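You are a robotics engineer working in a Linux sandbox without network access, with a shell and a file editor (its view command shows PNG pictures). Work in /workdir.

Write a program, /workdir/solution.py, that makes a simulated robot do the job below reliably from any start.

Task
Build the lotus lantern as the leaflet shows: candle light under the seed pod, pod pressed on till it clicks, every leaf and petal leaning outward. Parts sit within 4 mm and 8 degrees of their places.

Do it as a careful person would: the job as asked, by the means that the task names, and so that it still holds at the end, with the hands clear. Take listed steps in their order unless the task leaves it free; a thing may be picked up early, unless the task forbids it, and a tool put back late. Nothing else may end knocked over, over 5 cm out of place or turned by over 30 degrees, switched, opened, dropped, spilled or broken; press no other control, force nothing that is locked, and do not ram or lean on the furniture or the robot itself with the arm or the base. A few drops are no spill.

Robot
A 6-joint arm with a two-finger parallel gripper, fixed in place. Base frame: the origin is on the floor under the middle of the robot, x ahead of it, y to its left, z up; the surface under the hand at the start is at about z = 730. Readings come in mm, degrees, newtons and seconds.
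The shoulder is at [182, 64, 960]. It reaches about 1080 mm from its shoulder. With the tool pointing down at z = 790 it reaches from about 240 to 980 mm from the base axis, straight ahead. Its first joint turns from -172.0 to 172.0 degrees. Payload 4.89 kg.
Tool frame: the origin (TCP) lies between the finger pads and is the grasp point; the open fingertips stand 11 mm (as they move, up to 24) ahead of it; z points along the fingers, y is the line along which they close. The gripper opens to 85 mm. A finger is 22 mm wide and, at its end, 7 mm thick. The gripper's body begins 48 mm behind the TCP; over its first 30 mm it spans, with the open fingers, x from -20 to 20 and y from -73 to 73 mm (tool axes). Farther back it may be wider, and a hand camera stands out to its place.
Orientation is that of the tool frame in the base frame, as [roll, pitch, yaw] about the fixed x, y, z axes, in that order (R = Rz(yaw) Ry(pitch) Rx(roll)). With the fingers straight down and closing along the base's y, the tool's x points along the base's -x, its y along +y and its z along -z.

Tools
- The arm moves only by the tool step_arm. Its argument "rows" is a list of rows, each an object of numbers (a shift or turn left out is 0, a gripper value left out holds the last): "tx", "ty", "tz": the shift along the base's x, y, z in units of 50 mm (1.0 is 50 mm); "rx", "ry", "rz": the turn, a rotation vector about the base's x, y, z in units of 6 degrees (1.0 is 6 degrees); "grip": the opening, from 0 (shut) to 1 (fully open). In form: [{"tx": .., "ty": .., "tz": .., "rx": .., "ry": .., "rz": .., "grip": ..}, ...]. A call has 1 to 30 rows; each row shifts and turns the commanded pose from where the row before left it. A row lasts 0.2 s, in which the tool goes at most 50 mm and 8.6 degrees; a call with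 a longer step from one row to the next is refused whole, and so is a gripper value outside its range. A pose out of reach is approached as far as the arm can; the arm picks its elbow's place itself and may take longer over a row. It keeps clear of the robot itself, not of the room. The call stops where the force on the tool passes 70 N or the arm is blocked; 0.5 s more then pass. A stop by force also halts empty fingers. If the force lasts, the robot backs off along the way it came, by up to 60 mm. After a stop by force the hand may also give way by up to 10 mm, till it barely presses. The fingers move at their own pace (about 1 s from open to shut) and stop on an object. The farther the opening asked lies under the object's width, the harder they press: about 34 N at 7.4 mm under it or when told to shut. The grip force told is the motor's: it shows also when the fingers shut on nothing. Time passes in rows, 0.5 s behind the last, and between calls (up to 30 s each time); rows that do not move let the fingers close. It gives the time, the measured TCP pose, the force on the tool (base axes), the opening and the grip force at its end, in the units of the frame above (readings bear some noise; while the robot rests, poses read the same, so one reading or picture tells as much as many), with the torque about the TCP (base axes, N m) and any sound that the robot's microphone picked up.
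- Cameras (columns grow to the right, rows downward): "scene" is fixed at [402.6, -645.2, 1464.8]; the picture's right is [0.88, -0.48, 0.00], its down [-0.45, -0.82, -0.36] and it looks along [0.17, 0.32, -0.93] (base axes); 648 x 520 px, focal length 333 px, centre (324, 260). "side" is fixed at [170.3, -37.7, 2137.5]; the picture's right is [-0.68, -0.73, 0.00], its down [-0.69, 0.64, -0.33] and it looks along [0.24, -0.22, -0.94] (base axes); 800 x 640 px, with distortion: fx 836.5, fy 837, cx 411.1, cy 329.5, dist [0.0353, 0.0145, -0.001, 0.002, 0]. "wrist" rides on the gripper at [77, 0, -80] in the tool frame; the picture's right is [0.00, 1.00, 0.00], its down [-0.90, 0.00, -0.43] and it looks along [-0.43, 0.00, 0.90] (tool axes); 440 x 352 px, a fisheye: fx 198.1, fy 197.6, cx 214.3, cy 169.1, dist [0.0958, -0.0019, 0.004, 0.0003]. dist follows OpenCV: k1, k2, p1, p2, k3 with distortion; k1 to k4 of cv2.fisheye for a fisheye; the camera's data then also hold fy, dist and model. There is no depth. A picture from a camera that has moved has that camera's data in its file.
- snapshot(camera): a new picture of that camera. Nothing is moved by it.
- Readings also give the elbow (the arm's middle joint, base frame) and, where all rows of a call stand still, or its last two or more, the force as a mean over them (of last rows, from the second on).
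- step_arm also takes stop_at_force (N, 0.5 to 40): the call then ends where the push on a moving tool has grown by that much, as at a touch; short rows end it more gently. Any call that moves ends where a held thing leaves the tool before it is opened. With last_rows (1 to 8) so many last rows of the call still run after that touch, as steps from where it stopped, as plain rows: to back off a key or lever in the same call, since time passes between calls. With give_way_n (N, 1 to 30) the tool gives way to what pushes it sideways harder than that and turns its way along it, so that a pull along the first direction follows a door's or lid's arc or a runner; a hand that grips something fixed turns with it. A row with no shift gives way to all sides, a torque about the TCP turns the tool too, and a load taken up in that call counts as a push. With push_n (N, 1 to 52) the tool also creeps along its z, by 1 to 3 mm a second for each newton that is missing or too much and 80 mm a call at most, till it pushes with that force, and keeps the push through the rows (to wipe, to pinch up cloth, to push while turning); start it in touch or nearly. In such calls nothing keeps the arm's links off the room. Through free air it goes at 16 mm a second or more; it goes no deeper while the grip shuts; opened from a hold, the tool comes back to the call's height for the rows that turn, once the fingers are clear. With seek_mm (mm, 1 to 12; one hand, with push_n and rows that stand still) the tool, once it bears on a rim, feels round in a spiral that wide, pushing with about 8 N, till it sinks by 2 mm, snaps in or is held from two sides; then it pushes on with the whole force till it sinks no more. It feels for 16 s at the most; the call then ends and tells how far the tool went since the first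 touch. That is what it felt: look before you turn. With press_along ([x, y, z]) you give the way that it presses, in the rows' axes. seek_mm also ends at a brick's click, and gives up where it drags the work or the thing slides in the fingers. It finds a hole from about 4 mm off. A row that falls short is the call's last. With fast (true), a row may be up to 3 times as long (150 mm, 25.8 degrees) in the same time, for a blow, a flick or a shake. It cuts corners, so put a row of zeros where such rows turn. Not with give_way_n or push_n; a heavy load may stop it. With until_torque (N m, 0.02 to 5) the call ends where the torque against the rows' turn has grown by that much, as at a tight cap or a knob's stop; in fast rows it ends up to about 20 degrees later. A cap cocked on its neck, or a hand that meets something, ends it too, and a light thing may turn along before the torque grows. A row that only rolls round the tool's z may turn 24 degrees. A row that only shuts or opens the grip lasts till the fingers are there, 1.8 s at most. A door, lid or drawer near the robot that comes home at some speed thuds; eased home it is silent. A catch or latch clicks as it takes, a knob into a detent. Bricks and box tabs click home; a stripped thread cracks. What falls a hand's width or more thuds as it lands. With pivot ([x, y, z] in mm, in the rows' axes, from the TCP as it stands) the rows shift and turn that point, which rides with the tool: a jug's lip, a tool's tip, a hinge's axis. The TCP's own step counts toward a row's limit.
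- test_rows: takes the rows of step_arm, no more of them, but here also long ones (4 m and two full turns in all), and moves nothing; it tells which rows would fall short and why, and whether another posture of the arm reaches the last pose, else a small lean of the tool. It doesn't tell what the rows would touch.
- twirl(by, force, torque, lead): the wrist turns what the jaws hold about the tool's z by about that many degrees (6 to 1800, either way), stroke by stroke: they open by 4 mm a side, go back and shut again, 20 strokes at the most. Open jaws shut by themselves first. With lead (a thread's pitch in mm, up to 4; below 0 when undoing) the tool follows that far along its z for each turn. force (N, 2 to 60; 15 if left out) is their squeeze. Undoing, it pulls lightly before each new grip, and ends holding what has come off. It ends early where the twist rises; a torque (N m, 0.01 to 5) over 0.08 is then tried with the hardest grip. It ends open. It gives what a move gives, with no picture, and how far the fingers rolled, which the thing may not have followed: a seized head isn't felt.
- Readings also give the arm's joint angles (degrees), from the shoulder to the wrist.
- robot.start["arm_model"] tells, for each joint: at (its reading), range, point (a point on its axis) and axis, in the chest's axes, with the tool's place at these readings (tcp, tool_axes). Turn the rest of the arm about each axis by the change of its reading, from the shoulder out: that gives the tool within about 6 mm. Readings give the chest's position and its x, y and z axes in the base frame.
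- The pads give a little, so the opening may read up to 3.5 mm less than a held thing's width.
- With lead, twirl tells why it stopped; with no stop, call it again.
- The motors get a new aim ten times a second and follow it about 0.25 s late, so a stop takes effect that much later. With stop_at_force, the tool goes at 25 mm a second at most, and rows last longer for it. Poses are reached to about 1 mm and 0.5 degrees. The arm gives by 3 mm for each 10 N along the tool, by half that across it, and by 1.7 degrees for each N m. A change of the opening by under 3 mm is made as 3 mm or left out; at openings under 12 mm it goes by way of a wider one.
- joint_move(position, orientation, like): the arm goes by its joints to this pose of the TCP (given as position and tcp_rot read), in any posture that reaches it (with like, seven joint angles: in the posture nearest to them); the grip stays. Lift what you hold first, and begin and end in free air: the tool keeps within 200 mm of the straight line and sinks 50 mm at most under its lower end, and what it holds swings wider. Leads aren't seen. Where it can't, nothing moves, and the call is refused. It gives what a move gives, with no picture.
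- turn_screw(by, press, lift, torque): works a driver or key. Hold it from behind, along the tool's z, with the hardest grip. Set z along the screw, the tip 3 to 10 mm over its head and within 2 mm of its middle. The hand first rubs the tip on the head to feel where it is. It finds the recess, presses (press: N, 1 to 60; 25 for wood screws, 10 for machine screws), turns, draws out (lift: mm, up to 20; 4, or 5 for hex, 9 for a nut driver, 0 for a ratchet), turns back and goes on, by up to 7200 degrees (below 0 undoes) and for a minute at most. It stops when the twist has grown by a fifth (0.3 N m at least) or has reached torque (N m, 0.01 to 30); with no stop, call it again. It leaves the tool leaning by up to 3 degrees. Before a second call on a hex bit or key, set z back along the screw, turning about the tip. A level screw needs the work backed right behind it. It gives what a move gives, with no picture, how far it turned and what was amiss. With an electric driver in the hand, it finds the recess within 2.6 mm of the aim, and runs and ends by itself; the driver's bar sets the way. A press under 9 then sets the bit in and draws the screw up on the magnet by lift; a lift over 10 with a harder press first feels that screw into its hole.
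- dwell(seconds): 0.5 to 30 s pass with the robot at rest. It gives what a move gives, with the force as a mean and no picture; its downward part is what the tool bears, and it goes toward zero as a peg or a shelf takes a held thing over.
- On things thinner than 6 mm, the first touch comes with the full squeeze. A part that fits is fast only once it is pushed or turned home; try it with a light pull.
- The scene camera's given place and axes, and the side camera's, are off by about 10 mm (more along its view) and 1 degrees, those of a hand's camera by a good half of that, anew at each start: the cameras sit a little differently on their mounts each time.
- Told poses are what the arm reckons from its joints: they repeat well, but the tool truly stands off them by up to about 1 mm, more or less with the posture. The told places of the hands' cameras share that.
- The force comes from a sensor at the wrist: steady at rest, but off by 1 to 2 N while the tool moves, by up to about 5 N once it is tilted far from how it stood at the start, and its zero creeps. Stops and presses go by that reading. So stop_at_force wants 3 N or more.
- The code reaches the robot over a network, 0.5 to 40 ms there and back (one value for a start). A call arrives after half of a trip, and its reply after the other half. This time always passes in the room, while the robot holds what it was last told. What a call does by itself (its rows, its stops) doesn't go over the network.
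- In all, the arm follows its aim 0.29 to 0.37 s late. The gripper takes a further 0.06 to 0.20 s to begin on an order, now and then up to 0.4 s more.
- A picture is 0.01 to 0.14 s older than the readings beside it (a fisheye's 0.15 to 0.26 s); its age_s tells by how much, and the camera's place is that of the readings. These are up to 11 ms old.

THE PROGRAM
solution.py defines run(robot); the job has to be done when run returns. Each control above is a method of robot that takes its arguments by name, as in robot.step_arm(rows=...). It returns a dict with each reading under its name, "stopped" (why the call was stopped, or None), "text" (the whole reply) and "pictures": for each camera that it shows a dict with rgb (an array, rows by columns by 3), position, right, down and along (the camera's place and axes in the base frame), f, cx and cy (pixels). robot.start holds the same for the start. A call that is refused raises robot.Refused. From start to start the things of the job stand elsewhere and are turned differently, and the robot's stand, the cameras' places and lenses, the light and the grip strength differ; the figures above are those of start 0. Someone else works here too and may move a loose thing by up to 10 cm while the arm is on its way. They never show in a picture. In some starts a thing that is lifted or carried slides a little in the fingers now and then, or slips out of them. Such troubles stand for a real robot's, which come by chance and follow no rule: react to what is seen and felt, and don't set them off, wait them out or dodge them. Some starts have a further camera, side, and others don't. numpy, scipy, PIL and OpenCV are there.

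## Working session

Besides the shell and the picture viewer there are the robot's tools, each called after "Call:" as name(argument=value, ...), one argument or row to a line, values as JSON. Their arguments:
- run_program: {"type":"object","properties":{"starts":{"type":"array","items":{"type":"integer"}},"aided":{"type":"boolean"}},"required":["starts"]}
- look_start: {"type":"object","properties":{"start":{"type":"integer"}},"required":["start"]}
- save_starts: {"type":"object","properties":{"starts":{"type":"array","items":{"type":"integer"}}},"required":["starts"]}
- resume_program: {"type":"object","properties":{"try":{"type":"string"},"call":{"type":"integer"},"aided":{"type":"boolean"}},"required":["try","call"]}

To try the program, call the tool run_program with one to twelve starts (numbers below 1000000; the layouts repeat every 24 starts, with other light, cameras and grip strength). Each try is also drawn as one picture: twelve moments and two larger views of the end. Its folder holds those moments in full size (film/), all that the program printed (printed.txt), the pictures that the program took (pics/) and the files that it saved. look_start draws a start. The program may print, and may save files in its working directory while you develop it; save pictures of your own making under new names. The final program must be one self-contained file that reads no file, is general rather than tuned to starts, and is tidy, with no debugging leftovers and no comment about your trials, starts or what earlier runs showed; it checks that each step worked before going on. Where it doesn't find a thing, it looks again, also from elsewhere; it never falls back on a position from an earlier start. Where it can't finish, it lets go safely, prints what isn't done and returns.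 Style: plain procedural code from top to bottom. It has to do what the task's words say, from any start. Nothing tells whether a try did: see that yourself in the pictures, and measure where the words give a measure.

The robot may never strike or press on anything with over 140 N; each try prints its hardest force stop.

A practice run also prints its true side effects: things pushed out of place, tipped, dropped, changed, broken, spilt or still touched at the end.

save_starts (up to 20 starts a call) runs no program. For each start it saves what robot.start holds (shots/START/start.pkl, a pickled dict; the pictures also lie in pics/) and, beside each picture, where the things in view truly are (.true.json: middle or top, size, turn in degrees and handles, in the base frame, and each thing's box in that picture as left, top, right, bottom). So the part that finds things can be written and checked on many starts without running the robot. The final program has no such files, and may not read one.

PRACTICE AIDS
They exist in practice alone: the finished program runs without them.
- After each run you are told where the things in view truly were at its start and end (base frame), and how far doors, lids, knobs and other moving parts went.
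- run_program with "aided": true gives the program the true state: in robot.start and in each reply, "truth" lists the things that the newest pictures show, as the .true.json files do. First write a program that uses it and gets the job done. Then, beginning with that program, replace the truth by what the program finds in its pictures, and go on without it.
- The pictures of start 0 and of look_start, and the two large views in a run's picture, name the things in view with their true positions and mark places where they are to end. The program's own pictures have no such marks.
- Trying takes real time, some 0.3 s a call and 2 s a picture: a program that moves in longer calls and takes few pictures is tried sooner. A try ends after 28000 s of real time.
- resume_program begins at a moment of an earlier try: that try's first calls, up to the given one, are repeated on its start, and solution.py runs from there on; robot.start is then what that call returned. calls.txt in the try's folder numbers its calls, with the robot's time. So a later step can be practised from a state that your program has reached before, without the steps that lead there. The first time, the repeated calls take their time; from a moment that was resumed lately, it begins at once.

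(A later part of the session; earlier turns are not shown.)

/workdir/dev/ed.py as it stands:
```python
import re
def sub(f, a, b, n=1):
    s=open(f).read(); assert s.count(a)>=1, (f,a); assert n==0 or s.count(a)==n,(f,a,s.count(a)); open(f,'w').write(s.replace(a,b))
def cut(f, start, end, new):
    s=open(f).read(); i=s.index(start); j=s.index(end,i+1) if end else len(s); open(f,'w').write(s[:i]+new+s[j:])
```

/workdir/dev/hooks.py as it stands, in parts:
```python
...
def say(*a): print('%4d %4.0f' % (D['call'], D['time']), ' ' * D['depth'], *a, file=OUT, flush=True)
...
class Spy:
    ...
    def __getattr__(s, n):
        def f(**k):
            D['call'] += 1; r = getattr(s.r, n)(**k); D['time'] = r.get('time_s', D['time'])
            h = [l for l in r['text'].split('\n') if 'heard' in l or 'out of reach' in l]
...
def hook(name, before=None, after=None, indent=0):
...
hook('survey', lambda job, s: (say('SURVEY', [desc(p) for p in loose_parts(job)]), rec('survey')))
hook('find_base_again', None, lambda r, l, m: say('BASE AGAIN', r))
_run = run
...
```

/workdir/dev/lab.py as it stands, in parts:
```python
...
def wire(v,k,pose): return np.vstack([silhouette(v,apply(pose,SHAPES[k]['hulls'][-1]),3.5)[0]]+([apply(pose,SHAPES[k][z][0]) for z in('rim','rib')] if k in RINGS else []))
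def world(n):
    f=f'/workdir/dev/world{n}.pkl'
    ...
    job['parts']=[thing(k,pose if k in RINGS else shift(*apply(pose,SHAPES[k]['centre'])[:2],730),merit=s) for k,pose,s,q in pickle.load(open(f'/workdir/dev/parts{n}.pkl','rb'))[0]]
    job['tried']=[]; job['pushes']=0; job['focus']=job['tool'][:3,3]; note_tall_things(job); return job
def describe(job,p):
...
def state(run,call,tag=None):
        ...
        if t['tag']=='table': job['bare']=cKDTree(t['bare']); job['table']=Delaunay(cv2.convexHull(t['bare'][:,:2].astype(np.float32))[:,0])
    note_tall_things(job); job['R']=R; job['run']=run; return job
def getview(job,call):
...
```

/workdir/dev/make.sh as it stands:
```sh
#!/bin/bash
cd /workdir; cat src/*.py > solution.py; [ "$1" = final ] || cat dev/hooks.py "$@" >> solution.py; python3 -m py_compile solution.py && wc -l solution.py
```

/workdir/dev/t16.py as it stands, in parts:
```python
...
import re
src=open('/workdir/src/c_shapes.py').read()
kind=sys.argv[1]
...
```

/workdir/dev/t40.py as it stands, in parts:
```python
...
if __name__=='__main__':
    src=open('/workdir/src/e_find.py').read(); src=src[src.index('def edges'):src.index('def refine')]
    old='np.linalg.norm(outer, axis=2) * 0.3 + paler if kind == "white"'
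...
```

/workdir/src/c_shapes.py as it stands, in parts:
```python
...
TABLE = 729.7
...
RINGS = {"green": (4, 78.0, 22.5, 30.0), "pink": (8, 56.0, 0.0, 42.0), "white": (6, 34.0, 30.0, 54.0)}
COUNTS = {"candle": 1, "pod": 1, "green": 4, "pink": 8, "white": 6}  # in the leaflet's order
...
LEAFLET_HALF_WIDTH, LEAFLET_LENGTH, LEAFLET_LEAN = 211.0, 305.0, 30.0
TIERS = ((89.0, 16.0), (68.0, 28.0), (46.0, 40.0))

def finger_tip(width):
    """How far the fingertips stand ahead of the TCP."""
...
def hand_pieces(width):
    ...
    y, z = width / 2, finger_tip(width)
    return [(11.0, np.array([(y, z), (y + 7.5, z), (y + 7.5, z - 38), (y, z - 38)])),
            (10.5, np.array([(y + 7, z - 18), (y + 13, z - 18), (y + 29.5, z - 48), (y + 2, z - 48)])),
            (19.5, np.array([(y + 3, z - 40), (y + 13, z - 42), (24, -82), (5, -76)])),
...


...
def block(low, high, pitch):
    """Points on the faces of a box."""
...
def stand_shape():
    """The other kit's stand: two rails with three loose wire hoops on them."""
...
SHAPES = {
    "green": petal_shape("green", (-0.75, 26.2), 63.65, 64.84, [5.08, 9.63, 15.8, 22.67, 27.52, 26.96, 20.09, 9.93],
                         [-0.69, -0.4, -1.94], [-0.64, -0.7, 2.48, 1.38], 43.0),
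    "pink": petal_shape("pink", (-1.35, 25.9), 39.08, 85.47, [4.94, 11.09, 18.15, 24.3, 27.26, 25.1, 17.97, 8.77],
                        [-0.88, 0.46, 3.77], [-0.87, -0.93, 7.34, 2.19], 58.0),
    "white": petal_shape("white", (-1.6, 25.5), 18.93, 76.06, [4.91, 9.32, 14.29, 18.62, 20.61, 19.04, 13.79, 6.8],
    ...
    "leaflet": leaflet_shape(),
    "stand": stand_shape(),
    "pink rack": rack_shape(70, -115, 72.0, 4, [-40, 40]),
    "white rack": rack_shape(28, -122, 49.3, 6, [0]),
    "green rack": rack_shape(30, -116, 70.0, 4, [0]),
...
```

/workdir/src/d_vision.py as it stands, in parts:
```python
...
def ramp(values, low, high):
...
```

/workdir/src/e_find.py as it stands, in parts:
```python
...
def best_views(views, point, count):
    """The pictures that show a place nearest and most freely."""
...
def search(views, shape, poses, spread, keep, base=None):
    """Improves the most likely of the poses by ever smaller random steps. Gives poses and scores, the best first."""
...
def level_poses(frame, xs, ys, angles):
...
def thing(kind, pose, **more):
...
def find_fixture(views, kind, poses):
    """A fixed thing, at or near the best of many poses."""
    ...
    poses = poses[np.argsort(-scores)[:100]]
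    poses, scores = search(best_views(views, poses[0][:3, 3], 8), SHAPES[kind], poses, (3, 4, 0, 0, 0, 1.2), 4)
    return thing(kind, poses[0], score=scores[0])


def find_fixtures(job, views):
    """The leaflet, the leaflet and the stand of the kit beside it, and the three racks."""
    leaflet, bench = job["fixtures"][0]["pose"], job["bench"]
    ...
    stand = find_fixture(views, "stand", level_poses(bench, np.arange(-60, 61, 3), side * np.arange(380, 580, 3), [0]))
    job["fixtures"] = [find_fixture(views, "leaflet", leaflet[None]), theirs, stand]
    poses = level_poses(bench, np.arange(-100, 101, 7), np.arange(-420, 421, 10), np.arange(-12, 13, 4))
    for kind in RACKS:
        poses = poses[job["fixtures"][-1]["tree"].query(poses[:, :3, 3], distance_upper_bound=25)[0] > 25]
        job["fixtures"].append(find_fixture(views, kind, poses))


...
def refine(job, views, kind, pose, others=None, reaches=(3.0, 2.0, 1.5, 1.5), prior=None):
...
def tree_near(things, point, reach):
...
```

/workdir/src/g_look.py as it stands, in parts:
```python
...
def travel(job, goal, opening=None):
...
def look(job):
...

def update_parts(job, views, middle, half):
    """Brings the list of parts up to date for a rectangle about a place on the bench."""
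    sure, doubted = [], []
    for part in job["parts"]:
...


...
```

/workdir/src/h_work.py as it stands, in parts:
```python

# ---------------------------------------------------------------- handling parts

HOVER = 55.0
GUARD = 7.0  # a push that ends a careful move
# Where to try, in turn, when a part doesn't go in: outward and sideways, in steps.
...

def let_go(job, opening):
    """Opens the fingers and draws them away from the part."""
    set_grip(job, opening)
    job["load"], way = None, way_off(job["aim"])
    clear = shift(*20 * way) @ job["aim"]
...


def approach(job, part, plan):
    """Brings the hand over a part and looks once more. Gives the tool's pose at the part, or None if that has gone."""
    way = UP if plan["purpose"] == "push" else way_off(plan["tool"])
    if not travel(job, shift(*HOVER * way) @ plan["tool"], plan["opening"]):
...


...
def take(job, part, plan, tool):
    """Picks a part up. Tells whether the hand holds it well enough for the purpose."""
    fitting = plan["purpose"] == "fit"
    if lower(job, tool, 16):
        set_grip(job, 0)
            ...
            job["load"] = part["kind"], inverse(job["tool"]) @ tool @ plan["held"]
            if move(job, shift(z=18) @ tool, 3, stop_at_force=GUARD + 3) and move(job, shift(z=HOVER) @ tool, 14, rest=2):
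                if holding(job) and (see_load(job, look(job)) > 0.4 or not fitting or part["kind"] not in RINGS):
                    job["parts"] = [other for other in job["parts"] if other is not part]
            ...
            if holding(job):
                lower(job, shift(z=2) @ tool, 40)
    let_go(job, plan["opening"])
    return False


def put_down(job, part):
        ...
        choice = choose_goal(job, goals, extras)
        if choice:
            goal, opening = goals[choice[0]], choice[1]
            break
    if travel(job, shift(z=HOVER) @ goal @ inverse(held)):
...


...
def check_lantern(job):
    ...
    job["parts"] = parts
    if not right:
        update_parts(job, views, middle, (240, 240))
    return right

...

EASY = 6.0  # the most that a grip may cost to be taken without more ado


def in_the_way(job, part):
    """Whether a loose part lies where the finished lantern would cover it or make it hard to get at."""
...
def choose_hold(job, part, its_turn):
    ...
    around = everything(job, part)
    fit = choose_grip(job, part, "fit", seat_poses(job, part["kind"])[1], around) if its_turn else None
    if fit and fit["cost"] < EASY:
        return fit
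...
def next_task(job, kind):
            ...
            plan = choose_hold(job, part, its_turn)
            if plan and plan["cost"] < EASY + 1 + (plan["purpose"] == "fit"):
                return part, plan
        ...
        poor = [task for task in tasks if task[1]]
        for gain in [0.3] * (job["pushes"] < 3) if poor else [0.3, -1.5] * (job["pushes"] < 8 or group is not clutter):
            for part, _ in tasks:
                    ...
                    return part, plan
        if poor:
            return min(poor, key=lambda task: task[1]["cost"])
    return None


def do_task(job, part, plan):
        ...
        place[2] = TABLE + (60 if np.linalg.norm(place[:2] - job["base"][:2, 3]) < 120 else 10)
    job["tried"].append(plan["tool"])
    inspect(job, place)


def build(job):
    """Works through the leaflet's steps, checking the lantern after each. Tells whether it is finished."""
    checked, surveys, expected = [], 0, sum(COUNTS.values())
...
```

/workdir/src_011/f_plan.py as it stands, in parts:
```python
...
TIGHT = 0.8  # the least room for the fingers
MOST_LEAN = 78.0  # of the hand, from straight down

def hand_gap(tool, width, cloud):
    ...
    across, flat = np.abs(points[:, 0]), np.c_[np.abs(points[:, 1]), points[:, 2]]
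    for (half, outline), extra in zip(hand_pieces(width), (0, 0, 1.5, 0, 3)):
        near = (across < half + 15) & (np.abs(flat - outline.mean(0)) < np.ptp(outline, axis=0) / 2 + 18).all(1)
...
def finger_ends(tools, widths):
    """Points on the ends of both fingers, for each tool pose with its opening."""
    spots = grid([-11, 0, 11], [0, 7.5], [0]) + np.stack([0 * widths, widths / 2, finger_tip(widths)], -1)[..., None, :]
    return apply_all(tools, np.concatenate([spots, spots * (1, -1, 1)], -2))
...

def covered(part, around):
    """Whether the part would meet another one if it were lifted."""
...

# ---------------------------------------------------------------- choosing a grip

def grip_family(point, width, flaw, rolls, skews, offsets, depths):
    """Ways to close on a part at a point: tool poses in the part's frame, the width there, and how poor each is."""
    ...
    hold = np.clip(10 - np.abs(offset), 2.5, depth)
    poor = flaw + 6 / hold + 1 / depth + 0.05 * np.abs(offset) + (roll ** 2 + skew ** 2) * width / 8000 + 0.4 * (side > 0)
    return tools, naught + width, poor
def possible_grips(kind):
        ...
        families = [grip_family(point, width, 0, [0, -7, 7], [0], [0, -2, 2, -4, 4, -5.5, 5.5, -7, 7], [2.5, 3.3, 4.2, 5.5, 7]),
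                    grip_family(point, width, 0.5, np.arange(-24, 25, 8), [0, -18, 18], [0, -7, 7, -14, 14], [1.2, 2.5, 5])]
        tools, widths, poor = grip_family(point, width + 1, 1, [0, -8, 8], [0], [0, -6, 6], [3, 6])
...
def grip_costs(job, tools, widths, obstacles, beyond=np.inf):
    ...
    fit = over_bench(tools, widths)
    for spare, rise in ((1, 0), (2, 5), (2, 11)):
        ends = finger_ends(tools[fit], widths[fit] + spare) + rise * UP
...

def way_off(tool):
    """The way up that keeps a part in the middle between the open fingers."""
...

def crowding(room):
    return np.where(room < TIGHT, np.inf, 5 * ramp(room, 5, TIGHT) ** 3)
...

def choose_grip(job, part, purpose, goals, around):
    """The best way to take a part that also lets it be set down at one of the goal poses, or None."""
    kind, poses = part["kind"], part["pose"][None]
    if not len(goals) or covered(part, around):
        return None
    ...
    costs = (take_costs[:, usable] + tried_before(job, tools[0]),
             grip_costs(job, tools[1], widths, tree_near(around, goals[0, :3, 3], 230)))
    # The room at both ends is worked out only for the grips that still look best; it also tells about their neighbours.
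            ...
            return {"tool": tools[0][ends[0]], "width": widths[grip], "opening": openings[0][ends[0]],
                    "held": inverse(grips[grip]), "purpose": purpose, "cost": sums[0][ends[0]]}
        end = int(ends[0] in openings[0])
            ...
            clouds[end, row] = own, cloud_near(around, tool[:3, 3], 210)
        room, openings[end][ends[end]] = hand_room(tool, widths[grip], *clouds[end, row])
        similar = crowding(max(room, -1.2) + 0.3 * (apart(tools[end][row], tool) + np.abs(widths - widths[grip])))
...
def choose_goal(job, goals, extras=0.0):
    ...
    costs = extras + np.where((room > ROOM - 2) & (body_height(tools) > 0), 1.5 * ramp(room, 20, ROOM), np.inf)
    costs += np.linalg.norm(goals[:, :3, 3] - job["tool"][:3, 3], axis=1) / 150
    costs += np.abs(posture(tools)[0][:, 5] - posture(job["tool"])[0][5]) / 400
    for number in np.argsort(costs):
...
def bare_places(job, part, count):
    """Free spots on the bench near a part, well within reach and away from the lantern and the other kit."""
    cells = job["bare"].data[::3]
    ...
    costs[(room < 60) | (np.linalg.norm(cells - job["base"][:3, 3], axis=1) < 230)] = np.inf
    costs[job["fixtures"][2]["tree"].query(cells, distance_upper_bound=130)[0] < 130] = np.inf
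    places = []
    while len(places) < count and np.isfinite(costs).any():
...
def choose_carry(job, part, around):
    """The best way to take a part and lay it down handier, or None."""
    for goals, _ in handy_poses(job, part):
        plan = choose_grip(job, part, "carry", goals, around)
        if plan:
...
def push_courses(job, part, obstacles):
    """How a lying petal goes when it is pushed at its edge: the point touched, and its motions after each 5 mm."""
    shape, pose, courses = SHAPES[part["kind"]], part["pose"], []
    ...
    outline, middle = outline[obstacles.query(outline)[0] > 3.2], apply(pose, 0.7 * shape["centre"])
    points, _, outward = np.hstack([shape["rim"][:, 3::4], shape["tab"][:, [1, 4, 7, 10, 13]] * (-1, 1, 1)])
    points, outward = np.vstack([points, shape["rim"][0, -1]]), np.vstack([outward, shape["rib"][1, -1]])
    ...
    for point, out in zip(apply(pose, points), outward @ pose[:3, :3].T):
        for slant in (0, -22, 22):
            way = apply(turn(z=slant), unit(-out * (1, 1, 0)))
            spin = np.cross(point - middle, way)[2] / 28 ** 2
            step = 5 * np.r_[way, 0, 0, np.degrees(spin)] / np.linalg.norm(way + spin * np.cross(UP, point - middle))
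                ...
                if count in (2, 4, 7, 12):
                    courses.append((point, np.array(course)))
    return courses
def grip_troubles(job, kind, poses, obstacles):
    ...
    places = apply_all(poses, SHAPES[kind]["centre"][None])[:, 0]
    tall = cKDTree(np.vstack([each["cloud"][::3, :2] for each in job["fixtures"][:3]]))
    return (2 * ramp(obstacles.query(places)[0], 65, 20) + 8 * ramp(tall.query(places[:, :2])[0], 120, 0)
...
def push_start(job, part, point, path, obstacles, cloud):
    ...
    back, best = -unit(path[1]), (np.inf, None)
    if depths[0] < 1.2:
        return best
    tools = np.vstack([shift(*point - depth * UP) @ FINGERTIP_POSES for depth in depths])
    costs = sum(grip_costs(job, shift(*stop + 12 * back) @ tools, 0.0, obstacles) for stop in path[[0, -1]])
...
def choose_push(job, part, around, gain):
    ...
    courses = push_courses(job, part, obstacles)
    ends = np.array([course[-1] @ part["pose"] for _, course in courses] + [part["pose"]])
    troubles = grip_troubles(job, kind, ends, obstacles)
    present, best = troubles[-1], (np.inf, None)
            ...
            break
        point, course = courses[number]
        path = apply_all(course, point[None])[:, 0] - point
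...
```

Call:
run_program(
  starts=[0],
  aided=true,
)

```text
start 0: the program ran to its end; ended at 394 s after 292 calls; force stops 0; side effects: none; picture: runs/012_start0/film.png
truly, at the start (base frame, mm): green leaf middle [451.0, -695.0, 732.0], turned 101.0 degrees; green leaf middle [612.0, -602.0, 768.0], turned 0.0 degrees; green leaf middle [550.0, -731.0, 732.0], turned 39.0 degrees; green leaf middle [840.0, -604.0, 732.0], turned -144.0 degrees; pink petal middle [693.0, -27.0, 740.0], turned 95.0 degrees; pink petal middle [610.0, -65.0, 787.0], turned 0.0 degrees; pink petal middle [865.0, -38.0, 734.0], turned 64.0 degrees; pink petal middle [401.0, -41.0, 734.0], turned 44.0 degrees; pink petal middle [513.0, -205.0, 734.0], turned -15.0 degrees; pink petal middle [569.0, -173.0, 748.0], turned 112.0 degrees; pink petal middle [682.0, -145.0, 787.0], turned 0.0 degrees; pink petal middle [776.0, -186.0, 739.0], turned -36.0 degrees; white petal middle [762.0, -359.0, 736.0], turned 75.0 degrees; white petal middle [714.0, -690.0, 736.0], turned 18.0 degrees; white petal middle [399.0, -427.0, 736.0], turned -146.0 degrees; white petal middle [458.0, -615.0, 742.0], turned 12.0 degrees
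truly, at the end (base frame, mm): green leaf middle [451.0, -695.0, 732.0], turned 101.0 degrees; green leaf middle [612.0, -602.0, 768.0], turned 0.0 degrees; green leaf middle [550.0, -731.0, 732.0], turned 39.0 degrees; green leaf middle [840.0, -604.0, 732.0], turned -144.0 degrees; pink petal middle [693.0, -27.0, 740.0], turned 95.0 degrees; pink petal middle [610.0, -65.0, 787.0], turned 0.0 degrees; pink petal middle [865.0, -38.0, 734.0], turned 64.0 degrees; pink petal middle [401.0, -41.0, 734.0], turned 44.0 degrees; pink petal middle [513.0, -205.0, 734.0], turned -15.0 degrees; pink petal middle [569.0, -173.0, 748.0], turned 112.0 degrees; pink petal middle [682.0, -145.0, 787.0], turned 0.0 degrees; pink petal middle [776.0, -186.0, 739.0], turned -36.0 degrees; white petal middle [762.0, -359.0, 736.0], turned 75.0 degrees; white petal middle [714.0, -690.0, 736.0], turned 18.0 degrees; white petal middle [399.0, -427.0, 736.0], turned -146.0 degrees; white petal middle [458.0, -615.0, 742.0], turned 12.0 degrees
0 0.0 90 [(3, 13.2, [0.1, -0.7, 4.5]), (6.5, 12.8, [0.0, -0.2, 2.9]), (7.5, 12.0, [0.2, -0.1, 2.9]), (8.5, 11.1, [0.3, -0.6, 2.5]), (10, 7.2, [-0.6, -0.5, 3.4]), (11.5, 7.2, [0.4, -0.2, 2.3]), (12.5, 6.9, [-0.3, -0.4, 2.8]), (13.5, 5.8, [-0.4, -0.3, 3.6]), (15, -0.6, [-0.1, 0.4, 2.7]), (17, -0.8, [0.0, -0.5, 3.3]), (22, -0.6, [-0.1, -0.0, 2.5])]
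0 0.0 270 [(6.5, 13.0, [-0.6, -1.3, 5.0]), (7.5, 12.7, [-0.2, -1.7, 5.0]), (8.5, 11.9, [0.0, -0.8, 2.8]), (11.5, 7.4, [-0.3, -1.2, 5.0]), (13.5, 6.5, [0.3, -0.3, 2.8])]
0 0.0 45 [(12, 13.2, [0.0, -0.3, 4.7]), (13, 12.6, [-0.0, 0.0, 3.0]), (14, 11.8, [-0.5, -0.7, 2.1]), (15, 10.7, [0.9, 0.3, 2.1]), (16.5, 5.6, [-0.3, -0.5, 2.2])]
47 46.8 90 [(3, 13.4, [0.6, -0.6, 2.1]), (6.5, 13.5, [0.4, 0.3, 2.2]), (7.5, 13.2, [0.5, -0.3, 2.8]), (8.5, 13.5, [0.2, -0.2, 3.1]), (11.5, 12.0, [0.3, -0.2, 3.3]), (13.5, 7.5, [0.5, -0.1, 2.5]), (16, 6.5, [0.7, 0.0, 2.8]), (20, -0.3, [-0.2, -0.1, 2.9])]
Not done. Parts still to be fitted: 1 candle, 1 pod, 4 green, 8 pink, 6 white
```

```bash
cd /workdir && cat > dev/e7.py <<'E'


def build(job):
    base = job['base']
    best = max(range(4), key=lambda k: min(p['tree'].query(apply(base @ turn(z=67.5 + 90 * k), (105, 0, 5)))[0] for p in job['parts'] + job['fixtures']))
    for width, spin in ((47, 90), (47, 270), (0, 270), (0, 90), (0, 0), (25, 90), (68, 90)):
        find_base_again(job); frame = job['base'] @ turn(z=67.5 + 90 * best)
        def at(u, h): return frame @ shift(89 + width / 2 + u, 0, h + finger_tip(width)) @ turn(z=spin) @ turn(x=180)
        travel(job, at(21, 60), width); look(job); res = []
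        for h, u in ((3, 19), (10.5, 14)):
            move(job, at(21, h), 10, rest=3); zero = job['force']
            while u > 3:
                move(job, at(u, h), 3, rest=2); f = job['force'] - zero
                if np.linalg.norm(f) > 1.8: break
                u -= 0.45
            res.append((h, round(u, 1), np.round(apply(inverse(frame), job['tool'][:3, 3]) - (89 + job['width'] / 2, 0, finger_tip(width)), 1).tolist(), np.round(f @ frame[:3, :3], 1).tolist()))
            move(job, at(21, h), 10)
        print(width, round(job['width'], 1), spin, job['base'][:3, 3], res)
        move(job, at(21, 60), 10)
    return False
E
dev/make.sh dev/e7.py
```

```text
1990 solution.py
```

Call:
run_program(
  starts=[0],
  aided=true,
)

```text
start 0: the program ran to its end; ended at 327 s after 248 calls; force stops 0; side effects: none; picture: runs/013_start0/film.png
truly, at the start (base frame, mm): green leaf middle [451.0, -695.0, 732.0], turned 101.0 degrees; green leaf middle [612.0, -602.0, 768.0], turned 0.0 degrees; green leaf middle [550.0, -731.0, 732.0], turned 39.0 degrees; green leaf middle [840.0, -604.0, 732.0], turned -144.0 degrees; pink petal middle [693.0, -27.0, 740.0], turned 95.0 degrees; pink petal middle [610.0, -65.0, 787.0], turned 0.0 degrees; pink petal middle [865.0, -38.0, 734.0], turned 64.0 degrees; pink petal middle [401.0, -41.0, 734.0], turned 44.0 degrees; pink petal middle [513.0, -205.0, 734.0], turned -15.0 degrees; pink petal middle [569.0, -173.0, 748.0], turned 112.0 degrees; pink petal middle [682.0, -145.0, 787.0], turned 0.0 degrees; pink petal middle [776.0, -186.0, 739.0], turned -36.0 degrees; white petal middle [762.0, -359.0, 736.0], turned 75.0 degrees; white petal middle [714.0, -690.0, 736.0], turned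 18.0 degrees; white petal middle [399.0, -427.0, 736.0], turned -146.0 degrees; white petal middle [458.0, -615.0, 742.0], turned 12.0 degrees
truly, at the end (base frame, mm): green leaf middle [451.0, -695.0, 732.0], turned 101.0 degrees; green leaf middle [612.0, -602.0, 768.0], turned 0.0 degrees; green leaf middle [550.0, -731.0, 732.0], turned 39.0 degrees; green leaf middle [840.0, -604.0, 732.0], turned -144.0 degrees; pink petal middle [693.0, -27.0, 740.0], turned 95.0 degrees; pink petal middle [610.0, -65.0, 787.0], turned 0.0 degrees; pink petal middle [865.0, -38.0, 734.0], turned 64.0 degrees; pink petal middle [401.0, -41.0, 734.0], turned 44.0 degrees; pink petal middle [513.0, -205.0, 734.0], turned -15.0 degrees; pink petal middle [569.0, -173.0, 748.0], turned 112.0 degrees; pink petal middle [682.0, -145.0, 787.0], turned 0.0 degrees; pink petal middle [776.0, -186.0, 739.0], turned -36.0 degrees; white petal middle [762.0, -359.0, 736.0], turned 75.0 degrees; white petal middle [714.0, -690.0, 736.0], turned 18.0 degrees; white petal middle [399.0, -427.0, 736.0], turned -146.0 degrees; white petal middle [458.0, -615.0, 742.0], turned 12.0 degrees
47 47.2 90 [ 629.6 -329.8  729.3] [(3, 19, [19.5, 0.3, 5.8], [3.1, -0.3, -0.1]), (10.5, 10.0, [9.5, 0.5, 10.6], [2.2, 0.1, -0.1])]
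47 47.2 270 [ 629.8 -330.2  729.3] [(3, 19, [20.4, -0.3, 5.7], [2.6, 0.2, -1.0]), (10.5, 8.6, [8.9, -0.0, 10.1], [2.5, -0.3, 0.3])]
0 0.0 270 [ 630.  -329.9  729.3] [(3, 14.1, [15.0, 0.6, 2.5], [3.2, -0.2, -0.7]), (10.5, 7.7, [8.6, 1.0, 10.8], [3.1, -0.2, 0.8])]
0 0.0 90 [ 630.  -330.   729.3] [(3, 15.0, [14.9, 1.2, 2.2], [2.4, -0.5, 0.1]), (10.5, 9.1, [8.7, 1.0, 10.2], [1.8, 0.4, 0.3])]
0 0.0 0 [ 629.8 -330.3  729.3] [(3, 12.3, [13.4, 2.4, 2.9], [2.5, 0.1, -0.3]), (10.5, 12.2, [13.2, 2.1, 10.1], [2.6, -0.5, 0.1])]
25 25.2 90 [ 629.7 -330.   729.3] [(3, 15.9, [15.3, 1.3, 2.9], [2.4, -0.6, 0.0]), (10.5, 10.0, [9.0, 1.7, 10.6], [1.9, -0.3, -0.8])]
68 71.2 90 [ 629.9 -329.9  729.3] [(3, 19, [18.0, 0.6, 4.2], [-2.4, 1.8, -7.4]), (10.5, 14, [12.3, 0.2, 11.9], [2.1, -0.6, 1.9])]
Not done. Parts still to be fitted: 1 candle, 1 pod, 4 green, 8 pink, 6 white
```

```bash
cd /workdir && cat > /tmp/p7.py <<'E'
import sys; sys.path.insert(0,'dev')
from ed import *
sub('src/c_shapes.py','((89.0, 16.0)','((91.0, 15.0)')
sub('src/c_shapes.py','''[(y, z), (y + 7.5, z), (y + 7.5, z - 38), (y, z - 38)])),
            (10.5, np.array([(y + 7, z - 18), (y + 13, z - 18), (y + 29.5, z - 48), (y + 2, z - 48)])),''',
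'''[(y, z), (y + 7, z), (y + 7, z - 38), (y, z - 38)])),
            (9.0, np.array([(y + 7, z - 6), (y + 13, z - 6), (y + 13, z - 38), (y + 7, z - 38)])),
            (10.5, np.array([(y + 7, z - 31), (y + 14, z - 31), (y + 29.5, z - 46), (y + 2, z - 46)])),''')
sub('src/f_plan.py','(0, 0, 1.5, 0, 3)','(0, 0, 0, 1.5, 0, 3)')
sub('src/f_plan.py','grid([-11, 0, 11], [0, 7.5], [0])','grid([-11, 0, 11], [0, 7], [0])')
sub('src/f_plan.py','((1, 0), (2, 5), (2, 11))','((1, 0), (2, 5), (2, 11), (10, 9))')
sub('src/f_plan.py','[0, -7, 7, -14, 14], [1.2, 2.5, 5]','[0, -5, 5, -9, 9], [1.2, 2.5, 5]')
sub('src/f_plan.py','poor = flaw + 6 / hold + 1 / depth + ','poor = flaw - 0.6 + 6 / hold + 3.5 / depth + ')
# wall
sub('src/c_shapes.py','''    "stand": stand_shape(),
''','''    "stand": stand_shape(),
    "wall": {"centre": np.zeros(3), "cloud": block((-520, 0, 0), (400, 0, 560), 8.0)},
''')
sub('src/c_shapes.py','''TIERS = ''','''STAND_TO_WALL = 1065.0  # the wall closes the bench at the end away from the other kit
TIERS = ''')
sub('src/e_find.py','''the stand of the kit beside it, and the three racks.''','''the stand of the kit beside it, the wall, and the three racks.''')
sub('src/e_find.py','''    job["fixtures"] = [find_fixture(views, "leaflet", leaflet[None]), theirs, stand]
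''','''    wall = thing("wall", stand["pose"] @ shift(y=-side * STAND_TO_WALL))
    job["fixtures"] = [find_fixture(views, "leaflet", leaflet[None]), theirs, stand, wall]
''')
sub('src/e_find.py','''        poses = poses[job["fixtures"][-1]["tree"].query(poses[:, :3, 3], distance_upper_bound=25)[0] > 25]
''','''        for other in job["fixtures"]:
            poses = poses[other["tree"].query(poses[:, :3, 3], distance_upper_bound=25)[0] > 25]
''')
sub('src/e_find.py','return thing(kind, poses[0], score=scores[0])','return thing(kind, poses[0])')
sub('src/e_find.py','poses, scores = search(best_views(views, poses[0][:3, 3], 8)','poses, _ = search(best_views(views, poses[0][:3, 3], 8)')
sub('src/f_plan.py','job["fixtures"][:3]]))','job["fixtures"][:4]]))')
sub('src/f_plan.py','''    costs[job["fixtures"][2]["tree"].query(cells, distance_upper_bound=130)[0] < 130] = np.inf
''','''    for fixture, berth in zip(job["fixtures"][2:4], (130, 200)):
        costs[np.isfinite(fixture["tree"].query(cells, distance_upper_bound=berth)[0])] = np.inf
''')
sub('src/f_plan.py','away from the lantern and the other kit.','away from the lantern, the other kit and the wall.')
sub('src/g_look.py','''def update_parts(job, views, middle, half):
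    """Brings the list of parts up to date for a rectangle about a place on the bench."""
''','''def track_rack(job, views, rack):
    """A rack as it stands in new pictures; it is loose, and may have been moved."""
    kind, level = rack["kind"], np.diag([.5, .5, 99, 99, 99, 1])
    views, others = best_views(views, rack["centre"], 6), tree_near(job["parts"], rack["centre"], 200)
    pose, quality = refine(job, views, kind, rack["pose"], others, prior=level)
    if quality < 0.45:
        poses = level_poses(rack["pose"], np.arange(-42, 43, 6), np.arange(-42, 43, 6), np.arange(-15, 16, 3))
        poses, _ = search(views, SHAPES[kind], poses, (2, 2, 0, 0, 0, 1), 3)
        pose, quality = refine(job, views, kind, poses[0], others, prior=level)
    return thing(kind, pose) if quality >= 0.45 else rack


def update_parts(job, views, middle, half):
    """Brings the racks and the list of parts up to date for a rectangle about a place on the bench."""
    job["fixtures"][4:] = [track_rack(job, views, rack) if rack["tree"].query(middle)[0] < 0.7 * half[1] else rack
                           for rack in job["fixtures"][4:]]
''')
sub('dev/lab.py','''def world(n):''','''def add_wall(job):
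    F=job['fixtures']
    if len(F)==6: F.insert(3,thing('wall',F[2]['pose']@shift(y=-np.sign(apply(inverse(job['bench']),F[2]['centre'])[1])*STAND_TO_WALL)))
def world(n):''')
sub('dev/lab.py',"job['focus']=job['tool'][:3,3]; note","job['focus']=job['tool'][:3,3]; add_wall(job); note")
sub('dev/lab.py',"    note_tall_things(job); job['R']","    add_wall(job); note_tall_things(job); job['R']")
sub('dev/hooks.py',"hook('find_base_again'","""def a_rack(r, l, m):
    g = gap(r['pose'], l['rack']['pose'], [(140, 0, 0), (-140, 0, 0)])
    if g > 3 or l['quality'] < .45: say('rack', l['kind'], 'moved %.1f q%.2f' % (g, l['quality']))
hook('track_rack', None, a_rack)
hook('find_base_again'""")
sub('dev/hooks.py',"            D['call'] += 1; r =","            if D['time'] > D.get('limit', 3300): raise TimeoutError\n            D['call'] += 1; r =")
E
python3 /tmp/p7.py; cat > /tmp/x.py <<'E'
import sys; sys.path.insert(0,'/workdir/dev')
from lab import *
for n in range(24):
    job=world(n); F=job['fixtures']; B=inverse(job['bench'])
    print(n,' '.join('%s %s %.1f'%(f['kind'][:5],apply(B,f['centre'])[:2].round(),heading((B@f['pose'])[:3,0])) for f in F[:4]))
E
python3 /tmp/x.py
```

```text
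0 leafl [198.   2.] 0.4 leafl [198. 645.] -0.3 stand [  1. 465.] 0.0 wall [   1. -600.] 0.0
1 leafl [190.  35.] 0.4 leafl [196. 646.] -0.3 stand [ -0. 465.] 0.3 wall [   6. -600.] 0.3
2 leafl [182. -26.] -0.1 leafl [195. 578.] -0.0 stand [ -1. 465.] 0.2 wall [   3. -600.] 0.2
3 leafl [180.   8.] -0.2 leafl [200. 631.] 0.9 stand [  3. 465.] -0.4 wall [  -4. -600.] -0.4
4 leafl [192.   8.] 0.2 leafl [207. 638.] 0.7 stand [  9. 465.] -1.2 wall [ -12. -600.] -1.2
5 leafl [198.   1.] 0.2 leafl [199. 626.] -0.7 stand [  2. 465.] -0.1 wall [   1. -600.] -0.1
6 leafl [198.   2.] 0.3 leafl [200. 645.] -0.6 stand [  3. 464.] -0.1 wall [   2. -601.] -0.1
7 leafl [194. -11.] 0.1 leafl [211. 625.] 1.2 stand [ 14. 465.] -1.6 wall [ -16. -600.] -1.6
8 leafl [198.  -0.] 0.4 leafl [197. 645.] -0.3 stand [  1. 465.] 0.0 wall [   1. -600.] 0.0
9 leafl [197.  -1.] 0.1 leafl [198. 633.] -0.3 stand [  2. 465.] -0.1 wall [  -1. -600.] -0.1
10 leafl [198.  -0.] 0.4 leafl [199. 632.] -0.3 stand [  2. 465.] -0.3 wall [  -3. -600.] -0.3
11 leafl [199.   1.] -0.0 leafl [203. 650.] -0.6 stand [  5. 464.] -0.4 wall [  -3. -601.] -0.4
12 leafl [196.   0.] 0.0 leafl [208. 638.] 0.5 stand [ 13. 465.] -1.5 wall [ -14. -599.] -1.5
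13 leafl [195.   6.] 0.3 leafl [187. 636.] 0.9 stand [ -8. 465.] 1.1 wall [  13. -600.] 1.1
14 leafl [197.   0.] -0.2 leafl [197. 635.] -0.2 stand [  0. 465.] 0.1 wall [   2. -600.] 0.1
15 leafl [198.   2.] 0.5 leafl [197. 644.] -0.4 stand [  1. 465.] 0.0 wall [   1. -600.] 0.0
16 leafl [193.  -7.] -0.3 leafl [199. 629.] -0.5 stand [  2. 465.] -0.3 wall [  -3. -600.] -0.3
17 leafl [198.   1.] 0.0 leafl [200. 625.] -0.7 stand [  3. 465.] -0.3 wall [  -3. -600.] -0.3
18 leafl [197.  -1.] -0.0 leafl [198. 647.] -0.3 stand [  1. 465.] -0.1 wall [  -1. -600.] -0.1
19 leafl [197.  -0.] -0.1 leafl [199. 647.] -0.4 stand [  1. 465.] -0.1 wall [   0. -600.] -0.1
20 leafl [199.  -1.] 0.5 leafl [201. 625.] -0.6 stand [  3. 465.] -0.4 wall [  -5. -600.] -0.4
21 leafl [197.  -1.] 0.1 leafl [195. 647.] 0.1 stand [ -0. 465.] 0.1 wall [   2. -600.] 0.1
22 leafl [198.  17.] -0.1 leafl [207. 640.] -0.6 stand [  6. 465.] -0.6 wall [  -5. -600.] -0.6
23 leafl [180.  21.] 0.2 leafl [193. 645.] 1.5 stand [ -1. 465.] 0.3 wall [   4. -600.] 0.3
```

```bash
cd /workdir && cat dev/t31.py dev/t20.py; cat > /tmp/p8.py <<'E'
import sys; sys.path.insert(0,'dev')
from ed import *
f='src/f_plan.py'
sub(f,'''pushed at its edge: the point touched, and its motions after each 5 mm."""''','''pushed at its edge: the point touched, its motions after each 5 mm, and the risk.

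    A slanted push may slip, and then drives the petal square to its edge; far out, that must not be away from the arm.
    """''')
sub(f,'shape["rim"][:, 3::4]','shape["rim"][:, 2::4]')
sub(f,'''        for slant in (0, -22, 22):
            way = apply(turn(z=slant), unit(-out * (1, 1, 0)))
''','''        square, point = unit(-out * (1, 1, 0)), np.maximum(point, (-np.inf, -np.inf, TABLE + 3))
        for slant in (0, -20, 20) + (-40, 40) * bool(out @ pose[:3, 2] < -0.99):
            way = apply(turn(z=slant), square)
            risk = abs(slant) / 30 + 6 * ramp(np.linalg.norm(middle - AXIS), 1000, 1080) * max(square @ unit(middle - AXIS), 0)
''')
sub(f,'courses.append((point, np.array(course)))','courses.append((point, np.array(course), risk))')
sub(f,'''    if depths[0] < 1.2:
        return best
''','')
sub(f,'for _, course in courses]','for _, course, _ in courses]')
sub(f,'troubles = grip_troubles(job, kind, ends, obstacles)','troubles = grip_troubles(job, kind, ends, obstacles) + ([risk for _, _, risk in courses] + [0])')
sub(f,'point, course = courses[number]','point, course, _ = courses[number]')
f='src/h_work.py'
sub(f,'''plan["cost"] < EASY + 1 + (plan["purpose"] == "fit"):''','''plan["cost"] < EASY + 1 + (plan["purpose"] == "fit") + 0.7 * job["pushes"]:''')
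sub(f,'''[0.3] * (job["pushes"] < 3) if poor''','''[0.3] if poor''')
E
python3 /tmp/p8.py
```

```text
from lab import *
ims=[]; L=eval(sys.argv[1])
for n,x,y in L:
    job=world(n); p0=p=near_part(job,x,y); around=fixed_things(job); ex=[]; s='%d %s'%(n,describe(job,p))
    for it in range(4):
        job['parts']=[p]; note_tall_things(job); c=choose_carry(job,p,around); s+=' | grip %s'%(c and round(c['cost'],1))
        if c and c['cost']<6 or it==3: break
        t=time.time(); pl,l=with_locals(choose_push,job,p,around,-1); t=time.time()-t
        s+=' t%.0f T%.1f'%(t,l['present'])
        if not pl: break
        E=finger_ends(pl['tool'],np.array(0.)); s+='->%.1f lean %d n%d'%(l['best'][0],leaning(pl['tool']),len(pl['path']))
        ex+=[(apply(pl['end'],np.vstack([SHAPES[p['kind']][k][0] for k in('rim','tab')])),(0,100*it,255)),(E,(255,0,0)),(E[E[:,2].argmin()]+pl['path'],(255,128,0))]
        p=thing(p['kind'],pl['end'])
    job['parts']=[p0]; print(s); ims.append(topmap(job,p0['centre'],130,300,extra=ex))
sheet(ims,6,'v/a.png',1,[l[0] for l in L])
from lab import *
# dry run of the task order: every plan is taken to work
def settle(job,k,pose):
    c=apply(pose,SHAPES[k]['centre']); g=about(c,turn(z=heading(c-pose[:3,3])))@resting_poses(k,[np.r_[c[:2],TABLE]],SHAPES[k]['rest'])[0]
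    return g if tree_near(everything(job),c,150).query(apply(g,SHAPES[k]['cloud']))[0].min()>4 else pose
for n in eval(sys.argv[1]):
    job=world(n); s=[]; t=time.time(); job['load']=None
    for it in range(70):
        steps=[k for k in COUNTS if free_seats(job,k)]
        if not steps: break
        task=next_task(job,steps[0])
        if not task: s.append('STUCK '+str([describe(job,p) for p in loose_parts(job) if p['kind']==steps[0]])); break
        p,pl=task; job['parts']=[q for q in job['parts'] if q is not p]; note_tall_things(job); k=p['kind']
        job['pushes']=(job['pushes']+1)*(pl['purpose']=='push')
        if pl['purpose']=='push': job['parts'].append(thing(k,settle(job,k,pl['end']))); job['tried'].append(pl['tool']); s.append(k[:2]+'PUSH%d'%len(pl['path']))
        else:
            job['load']=(k,pl['held']); job['tool']=pl['tool']; job['width']=pl['width']
            if pl['purpose']=='fit':
                N,G=seat_poses(job,k); c=choose_goal(job,G,2-2*(G[:,:3,0]@unit((job['base'][:3,3]-AXIS)*(1,1,0)))**4); job['parts']+=lantern(job,[(k,N[c[0]])]); s.append('.' if pl['cost']<6 else '.%.0f'%pl['cost'])
            else:
                for G,e in handy_poses(job,p):
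                    c=choose_goal(job,G,e)
                    if c: break
                g=G[c[0]]
                if k in RINGS and g[2,:3]@SHAPES[k]['rest'][2,:3]<.98: g=resting_poses(k,[np.r_[apply(g,SHAPES[k]['centre'])[:2],TABLE]],SHAPES[k]['rest'])[c[0]%12]
                job['parts'].append(thing(k,g)); job['tried'].append(pl['tool']); s.append(k[:2]+'%.0f'%pl['cost'])
            job['load']=None
        job['focus']=job['parts'][-1]['centre'] if pl['purpose']!='fit' else p['centre']; note_tall_things(job)
    print(n,'t%d'%(time.time()-t),' '.join(s),flush=True)
```

```bash
cd /workdir && cat dev/e6.py | cut -c1-220; cat > /tmp/p9.py <<'E'
import sys; sys.path.insert(0,'dev')
from ed import *
f='src/f_plan.py'
cut(f,'def covered','# ---------------------------------------------------------------- choosing','''def covered(cloud, things, way):
    """Whether a part's points would meet one of the things if they were moved that way."""
    flat = np.eye(3) - np.outer(way, way) / (way @ way)
    tree = cKDTree(cloud @ flat)
    for other in things:
        away, nearest = tree.query(other["cloud"] @ flat, distance_upper_bound=2.0)
        ahead = (other["cloud"][np.isfinite(away)] - cloud[nearest[np.isfinite(away)]]) @ unit(way)
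        if np.sum((ahead > 1) & (ahead < 130)) > max(4, 0.5 * len(ahead)):
            return True
    return False


def ways_out(job, part, around):
    """The free ways to lift a part off: straight up and, on or under the lantern's petals, slanting outward."""
    others, offset = [each for each in around if each["kind"] in COUNTS], (part["centre"] - job["base"][:3, 3]) * (1, 1, 0)
    if not covered(part["cloud"], others, UP):
        yield UP
    if "seat" not in part and np.linalg.norm(offset) < 200 and any("seat" in each and each["kind"] in RINGS for each in others):
        for out, up in ((0.5, 1.0), (1.1, 0.9), (1.4, 0.5), (1.5, 0.2)):
            for swerve in (0, -40, 40):
                way = out * apply(turn(z=swerve), unit(offset)) + up * UP
                if not covered(part["cloud"] + UP, around, way) and not covered(part["cloud"] + HOVER * way, others, UP):
                    yield way


''')
sub(f,'''MOST_LEAN = ''','''HOVER = 55.0  # how far over its goal the hand stops to look
MOST_LEAN = ''')
cut(f,'def way_off','def crowding','''def way_off(tool, way):
    """The way nearest to a given one that keeps a part in the middle between the open fingers."""
    return np.linalg.norm(way) * unit(way - (way @ tool[:3, 1]) * tool[:3, 1])


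def hand_room(tool, width, own, around, way=UP):
    """The room for the hand to come, close on a part and lift it (or the reverse), and the best opening for that."""
    room = 5.0
    for rise in (0, 15, 35, 60):
        room = min(room, hand_gap(shift(*rise * way) @ tool, width, around))
        if room < TIGHT:
            return room, None
    openings, off = width + np.array([3.5, 6.0, 10.0, 15.0]), way_off(tool, way)
    rooms = [min(hand_gap(tool, opening, around) + 1.2, 1.2 * hand_gap(tool, opening, own)) for opening in openings]
    opening, room = openings[np.argmax(rooms)], min(room, max(rooms))
    for stop in [12 * off, 35 * off] + [HOVER * off + rise * UP for rise in (0, 25, 50) if way is not UP]:
        lifted = shift(*stop) @ tool
        room = min(room, hand_gap(lifted, opening, around) + 1.2, 1.2 * hand_gap(lifted, opening, own), 40 * off[2])
    return room, opening


''')
sub(f,'''def choose_grip(job, part, purpose, goals, around):
    """The best way to take a part that also lets it be set down at one of the goal poses, or None."""
    kind, poses = part["kind"], part["pose"][None]
    if not len(goals) or covered(part, around):''','''def choose_grip(job, part, purpose, goals, around, way):
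    """The best grip to lift a part off that way that also lets it be set down at one of the goal poses, or None."""
    kind, poses = part["kind"], part["pose"][None]
    if not len(goals):''')
sub(f,'''tree_near(around, goals[0, :3, 3], 230)))''','''tree_near(around, goals[0, :3, 3], 230)) + tried_before(job, tools[1]))''')
sub(f,'''"purpose": purpose, "cost": sums[0][ends[0]]}''','''"purpose": purpose, "cost": sums[0][ends[0]], "way": way}''')
sub(f,'''*clouds[end, row])''','''*clouds[end, row], UP if end else way)''')
sub(f,'''    costs += np.linalg.norm(goals[:, :3, 3] - job["tool"][:3, 3], axis=1) / 150
''','''    costs += np.linalg.norm(goals[:, :3, 3] - job["tool"][:3, 3], axis=1) / 150 + tried_before(job, tools)
''')
cut(f,'''    for goals, _ in handy_poses(job, part):
        plan = choose_grip''','# -------------------','''    best, handy = None, handy_poses(job, part)
    for way in ways_out(job, part, around):
        plan = next(filter(None, (choose_grip(job, part, "carry", goals, around, way) for goals, _ in handy)), None)
        if plan and (not best or plan["cost"] < best["cost"] - 1):
            best = plan
        if best and best["cost"] < EASY:
            break
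    return best


''')
sub(f,'''def grip_family''','''EASY = 6.0  # the most that a grip may cost to be taken without more ado


def grip_family''')
f='src/h_work.py'
sub(f,'HOVER = 55.0\n','')
sub(f,'''EASY = 6.0  # the most that a grip may cost to be taken without more ado


''','')
sub(f,'def let_go(job, opening):','def let_go(job, opening, way=UP):')
sub(f,'way_off(job["aim"])','way_off(job["aim"], way)')
sub(f,'way_off(plan["tool"])','way_off(plan["tool"], plan["way"])')
sub(f,'''    fitting = plan["purpose"] == "fit"
''','''    fitting, way = plan["purpose"] == "fit", plan["way"]
''')
sub(f,'''            if move(job, shift(z=18) @ tool, 3, stop_at_force=GUARD + 3) and move(job, shift(z=HOVER) @ tool, 14, rest=2):
''','''            free = move(job, shift(*18 * way) @ tool, 3, stop_at_force=GUARD + 3)
            if free and move(job, shift(*HOVER * way) @ tool, 14, rest=2):
''')
sub(f,'''lower(job, shift(z=2) @ tool, 40)
    let_go(job, plan["opening"])''','''lower(job, shift(*2 * way) @ tool, 40)
    let_go(job, plan["opening"], way)''')
sub(f,'''    fit = choose_grip(job, part, "fit", seat_poses(job, part["kind"])[1], around) if its_turn else None
''','''    direct = its_turn and next(ways_out(job, part, around), None) is UP
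    fit = choose_grip(job, part, "fit", seat_poses(job, part["kind"])[1], around, UP) if direct else None
''')
sub(f,'''    if choice:
        move(job, shift(z=40)''','''    if choice:
        job["tried"].append(goals[choice[0]] @ inverse(job["load"][1]))
        move(job, shift(z=40)''')
sub(f,'''        if poor:
            return min(poor, key=lambda task: task[1]["cost"])
''','''        if poor:
            return min(poor, key=lambda task: task[1]["cost"])
        for part in group:
            part["in the way"] = False
''')
sub(f,'''    if not right:
        update_parts(job, views, middle, (240, 240))''','''    if not right or len(parts) < sum(COUNTS.values()):
        update_parts(job, views, middle, (240, 240))''')
sub(f,'''    inspect(job, place)

''','''    inspect(job, place)
    if plan["purpose"] == "fit" and not any(other is part for other in before):
        check_lantern(job)

''')
sub(f,'''    job["tried"].append(plan["tool"])
''','''    job["tried"].append(plan["tool"])
    before = job["parts"]
''')
E
python3 /tmp/p9.py; sed -n '/^def do_task/,/^def build/p' src/h_work.py
```

```text
def build(job):
    def hard(p):
        if p['kind'] not in RINGS: return False
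        if p['pose'][2, :3] @ SHAPES[p['kind']]['rest'][2, :3] < 0: return True
        pl = choose_carry(job, p, fixed_things(job)); return not pl or pl['cost'] > 6
    spots = [(p['kind'], p['centre']) for p in job['parts'] if hard(p)]
    say('HARD', len(spots))
    for kind, c in spots[:3]:
        inspect(job, c)
        for _ in range(4):
            p = min([p for p in job['parts'] if p['kind'] == kind], key=lambda p: np.linalg.norm(p['centre'] - job['focus']))
            plan = choose_plan(job, p, False)
            if not plan: say('NOPLAN False', desc(p)); break
            if plan['purpose'] != 'pull' and not hard(p): break
            do_task(job, p, plan)
    return True
def do_task(job, part, plan):
    """Carries a plan out; unless the part went into the lantern, looks where it ended."""
    centre, pushing = SHAPES[part["kind"]]["centre"], plan["purpose"] == "push"
    job["pushes"] = (job["pushes"] + 1) * pushing
    tool, place = approach(job, part, plan), part["centre"]
    if tool is not None and pushing:
        push(job, tool, plan["path"])
        place = apply(plan["end"], centre)
    elif tool is not None and take(job, part, plan, tool):
        if plan["purpose"] == "carry":
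            put_down(job, part)
        elif fit_load(job, part):
            return
        place = apply(job["tool"] @ plan["held"], centre)
        place[2] = TABLE + (60 if np.linalg.norm(place[:2] - job["base"][:2, 3]) < 120 else 10)
    job["tried"].append(plan["tool"])
    before = job["parts"]
    inspect(job, place)
    if plan["purpose"] == "fit" and not any(other is part for other in before):
        check_lantern(job)


def build(job):
```

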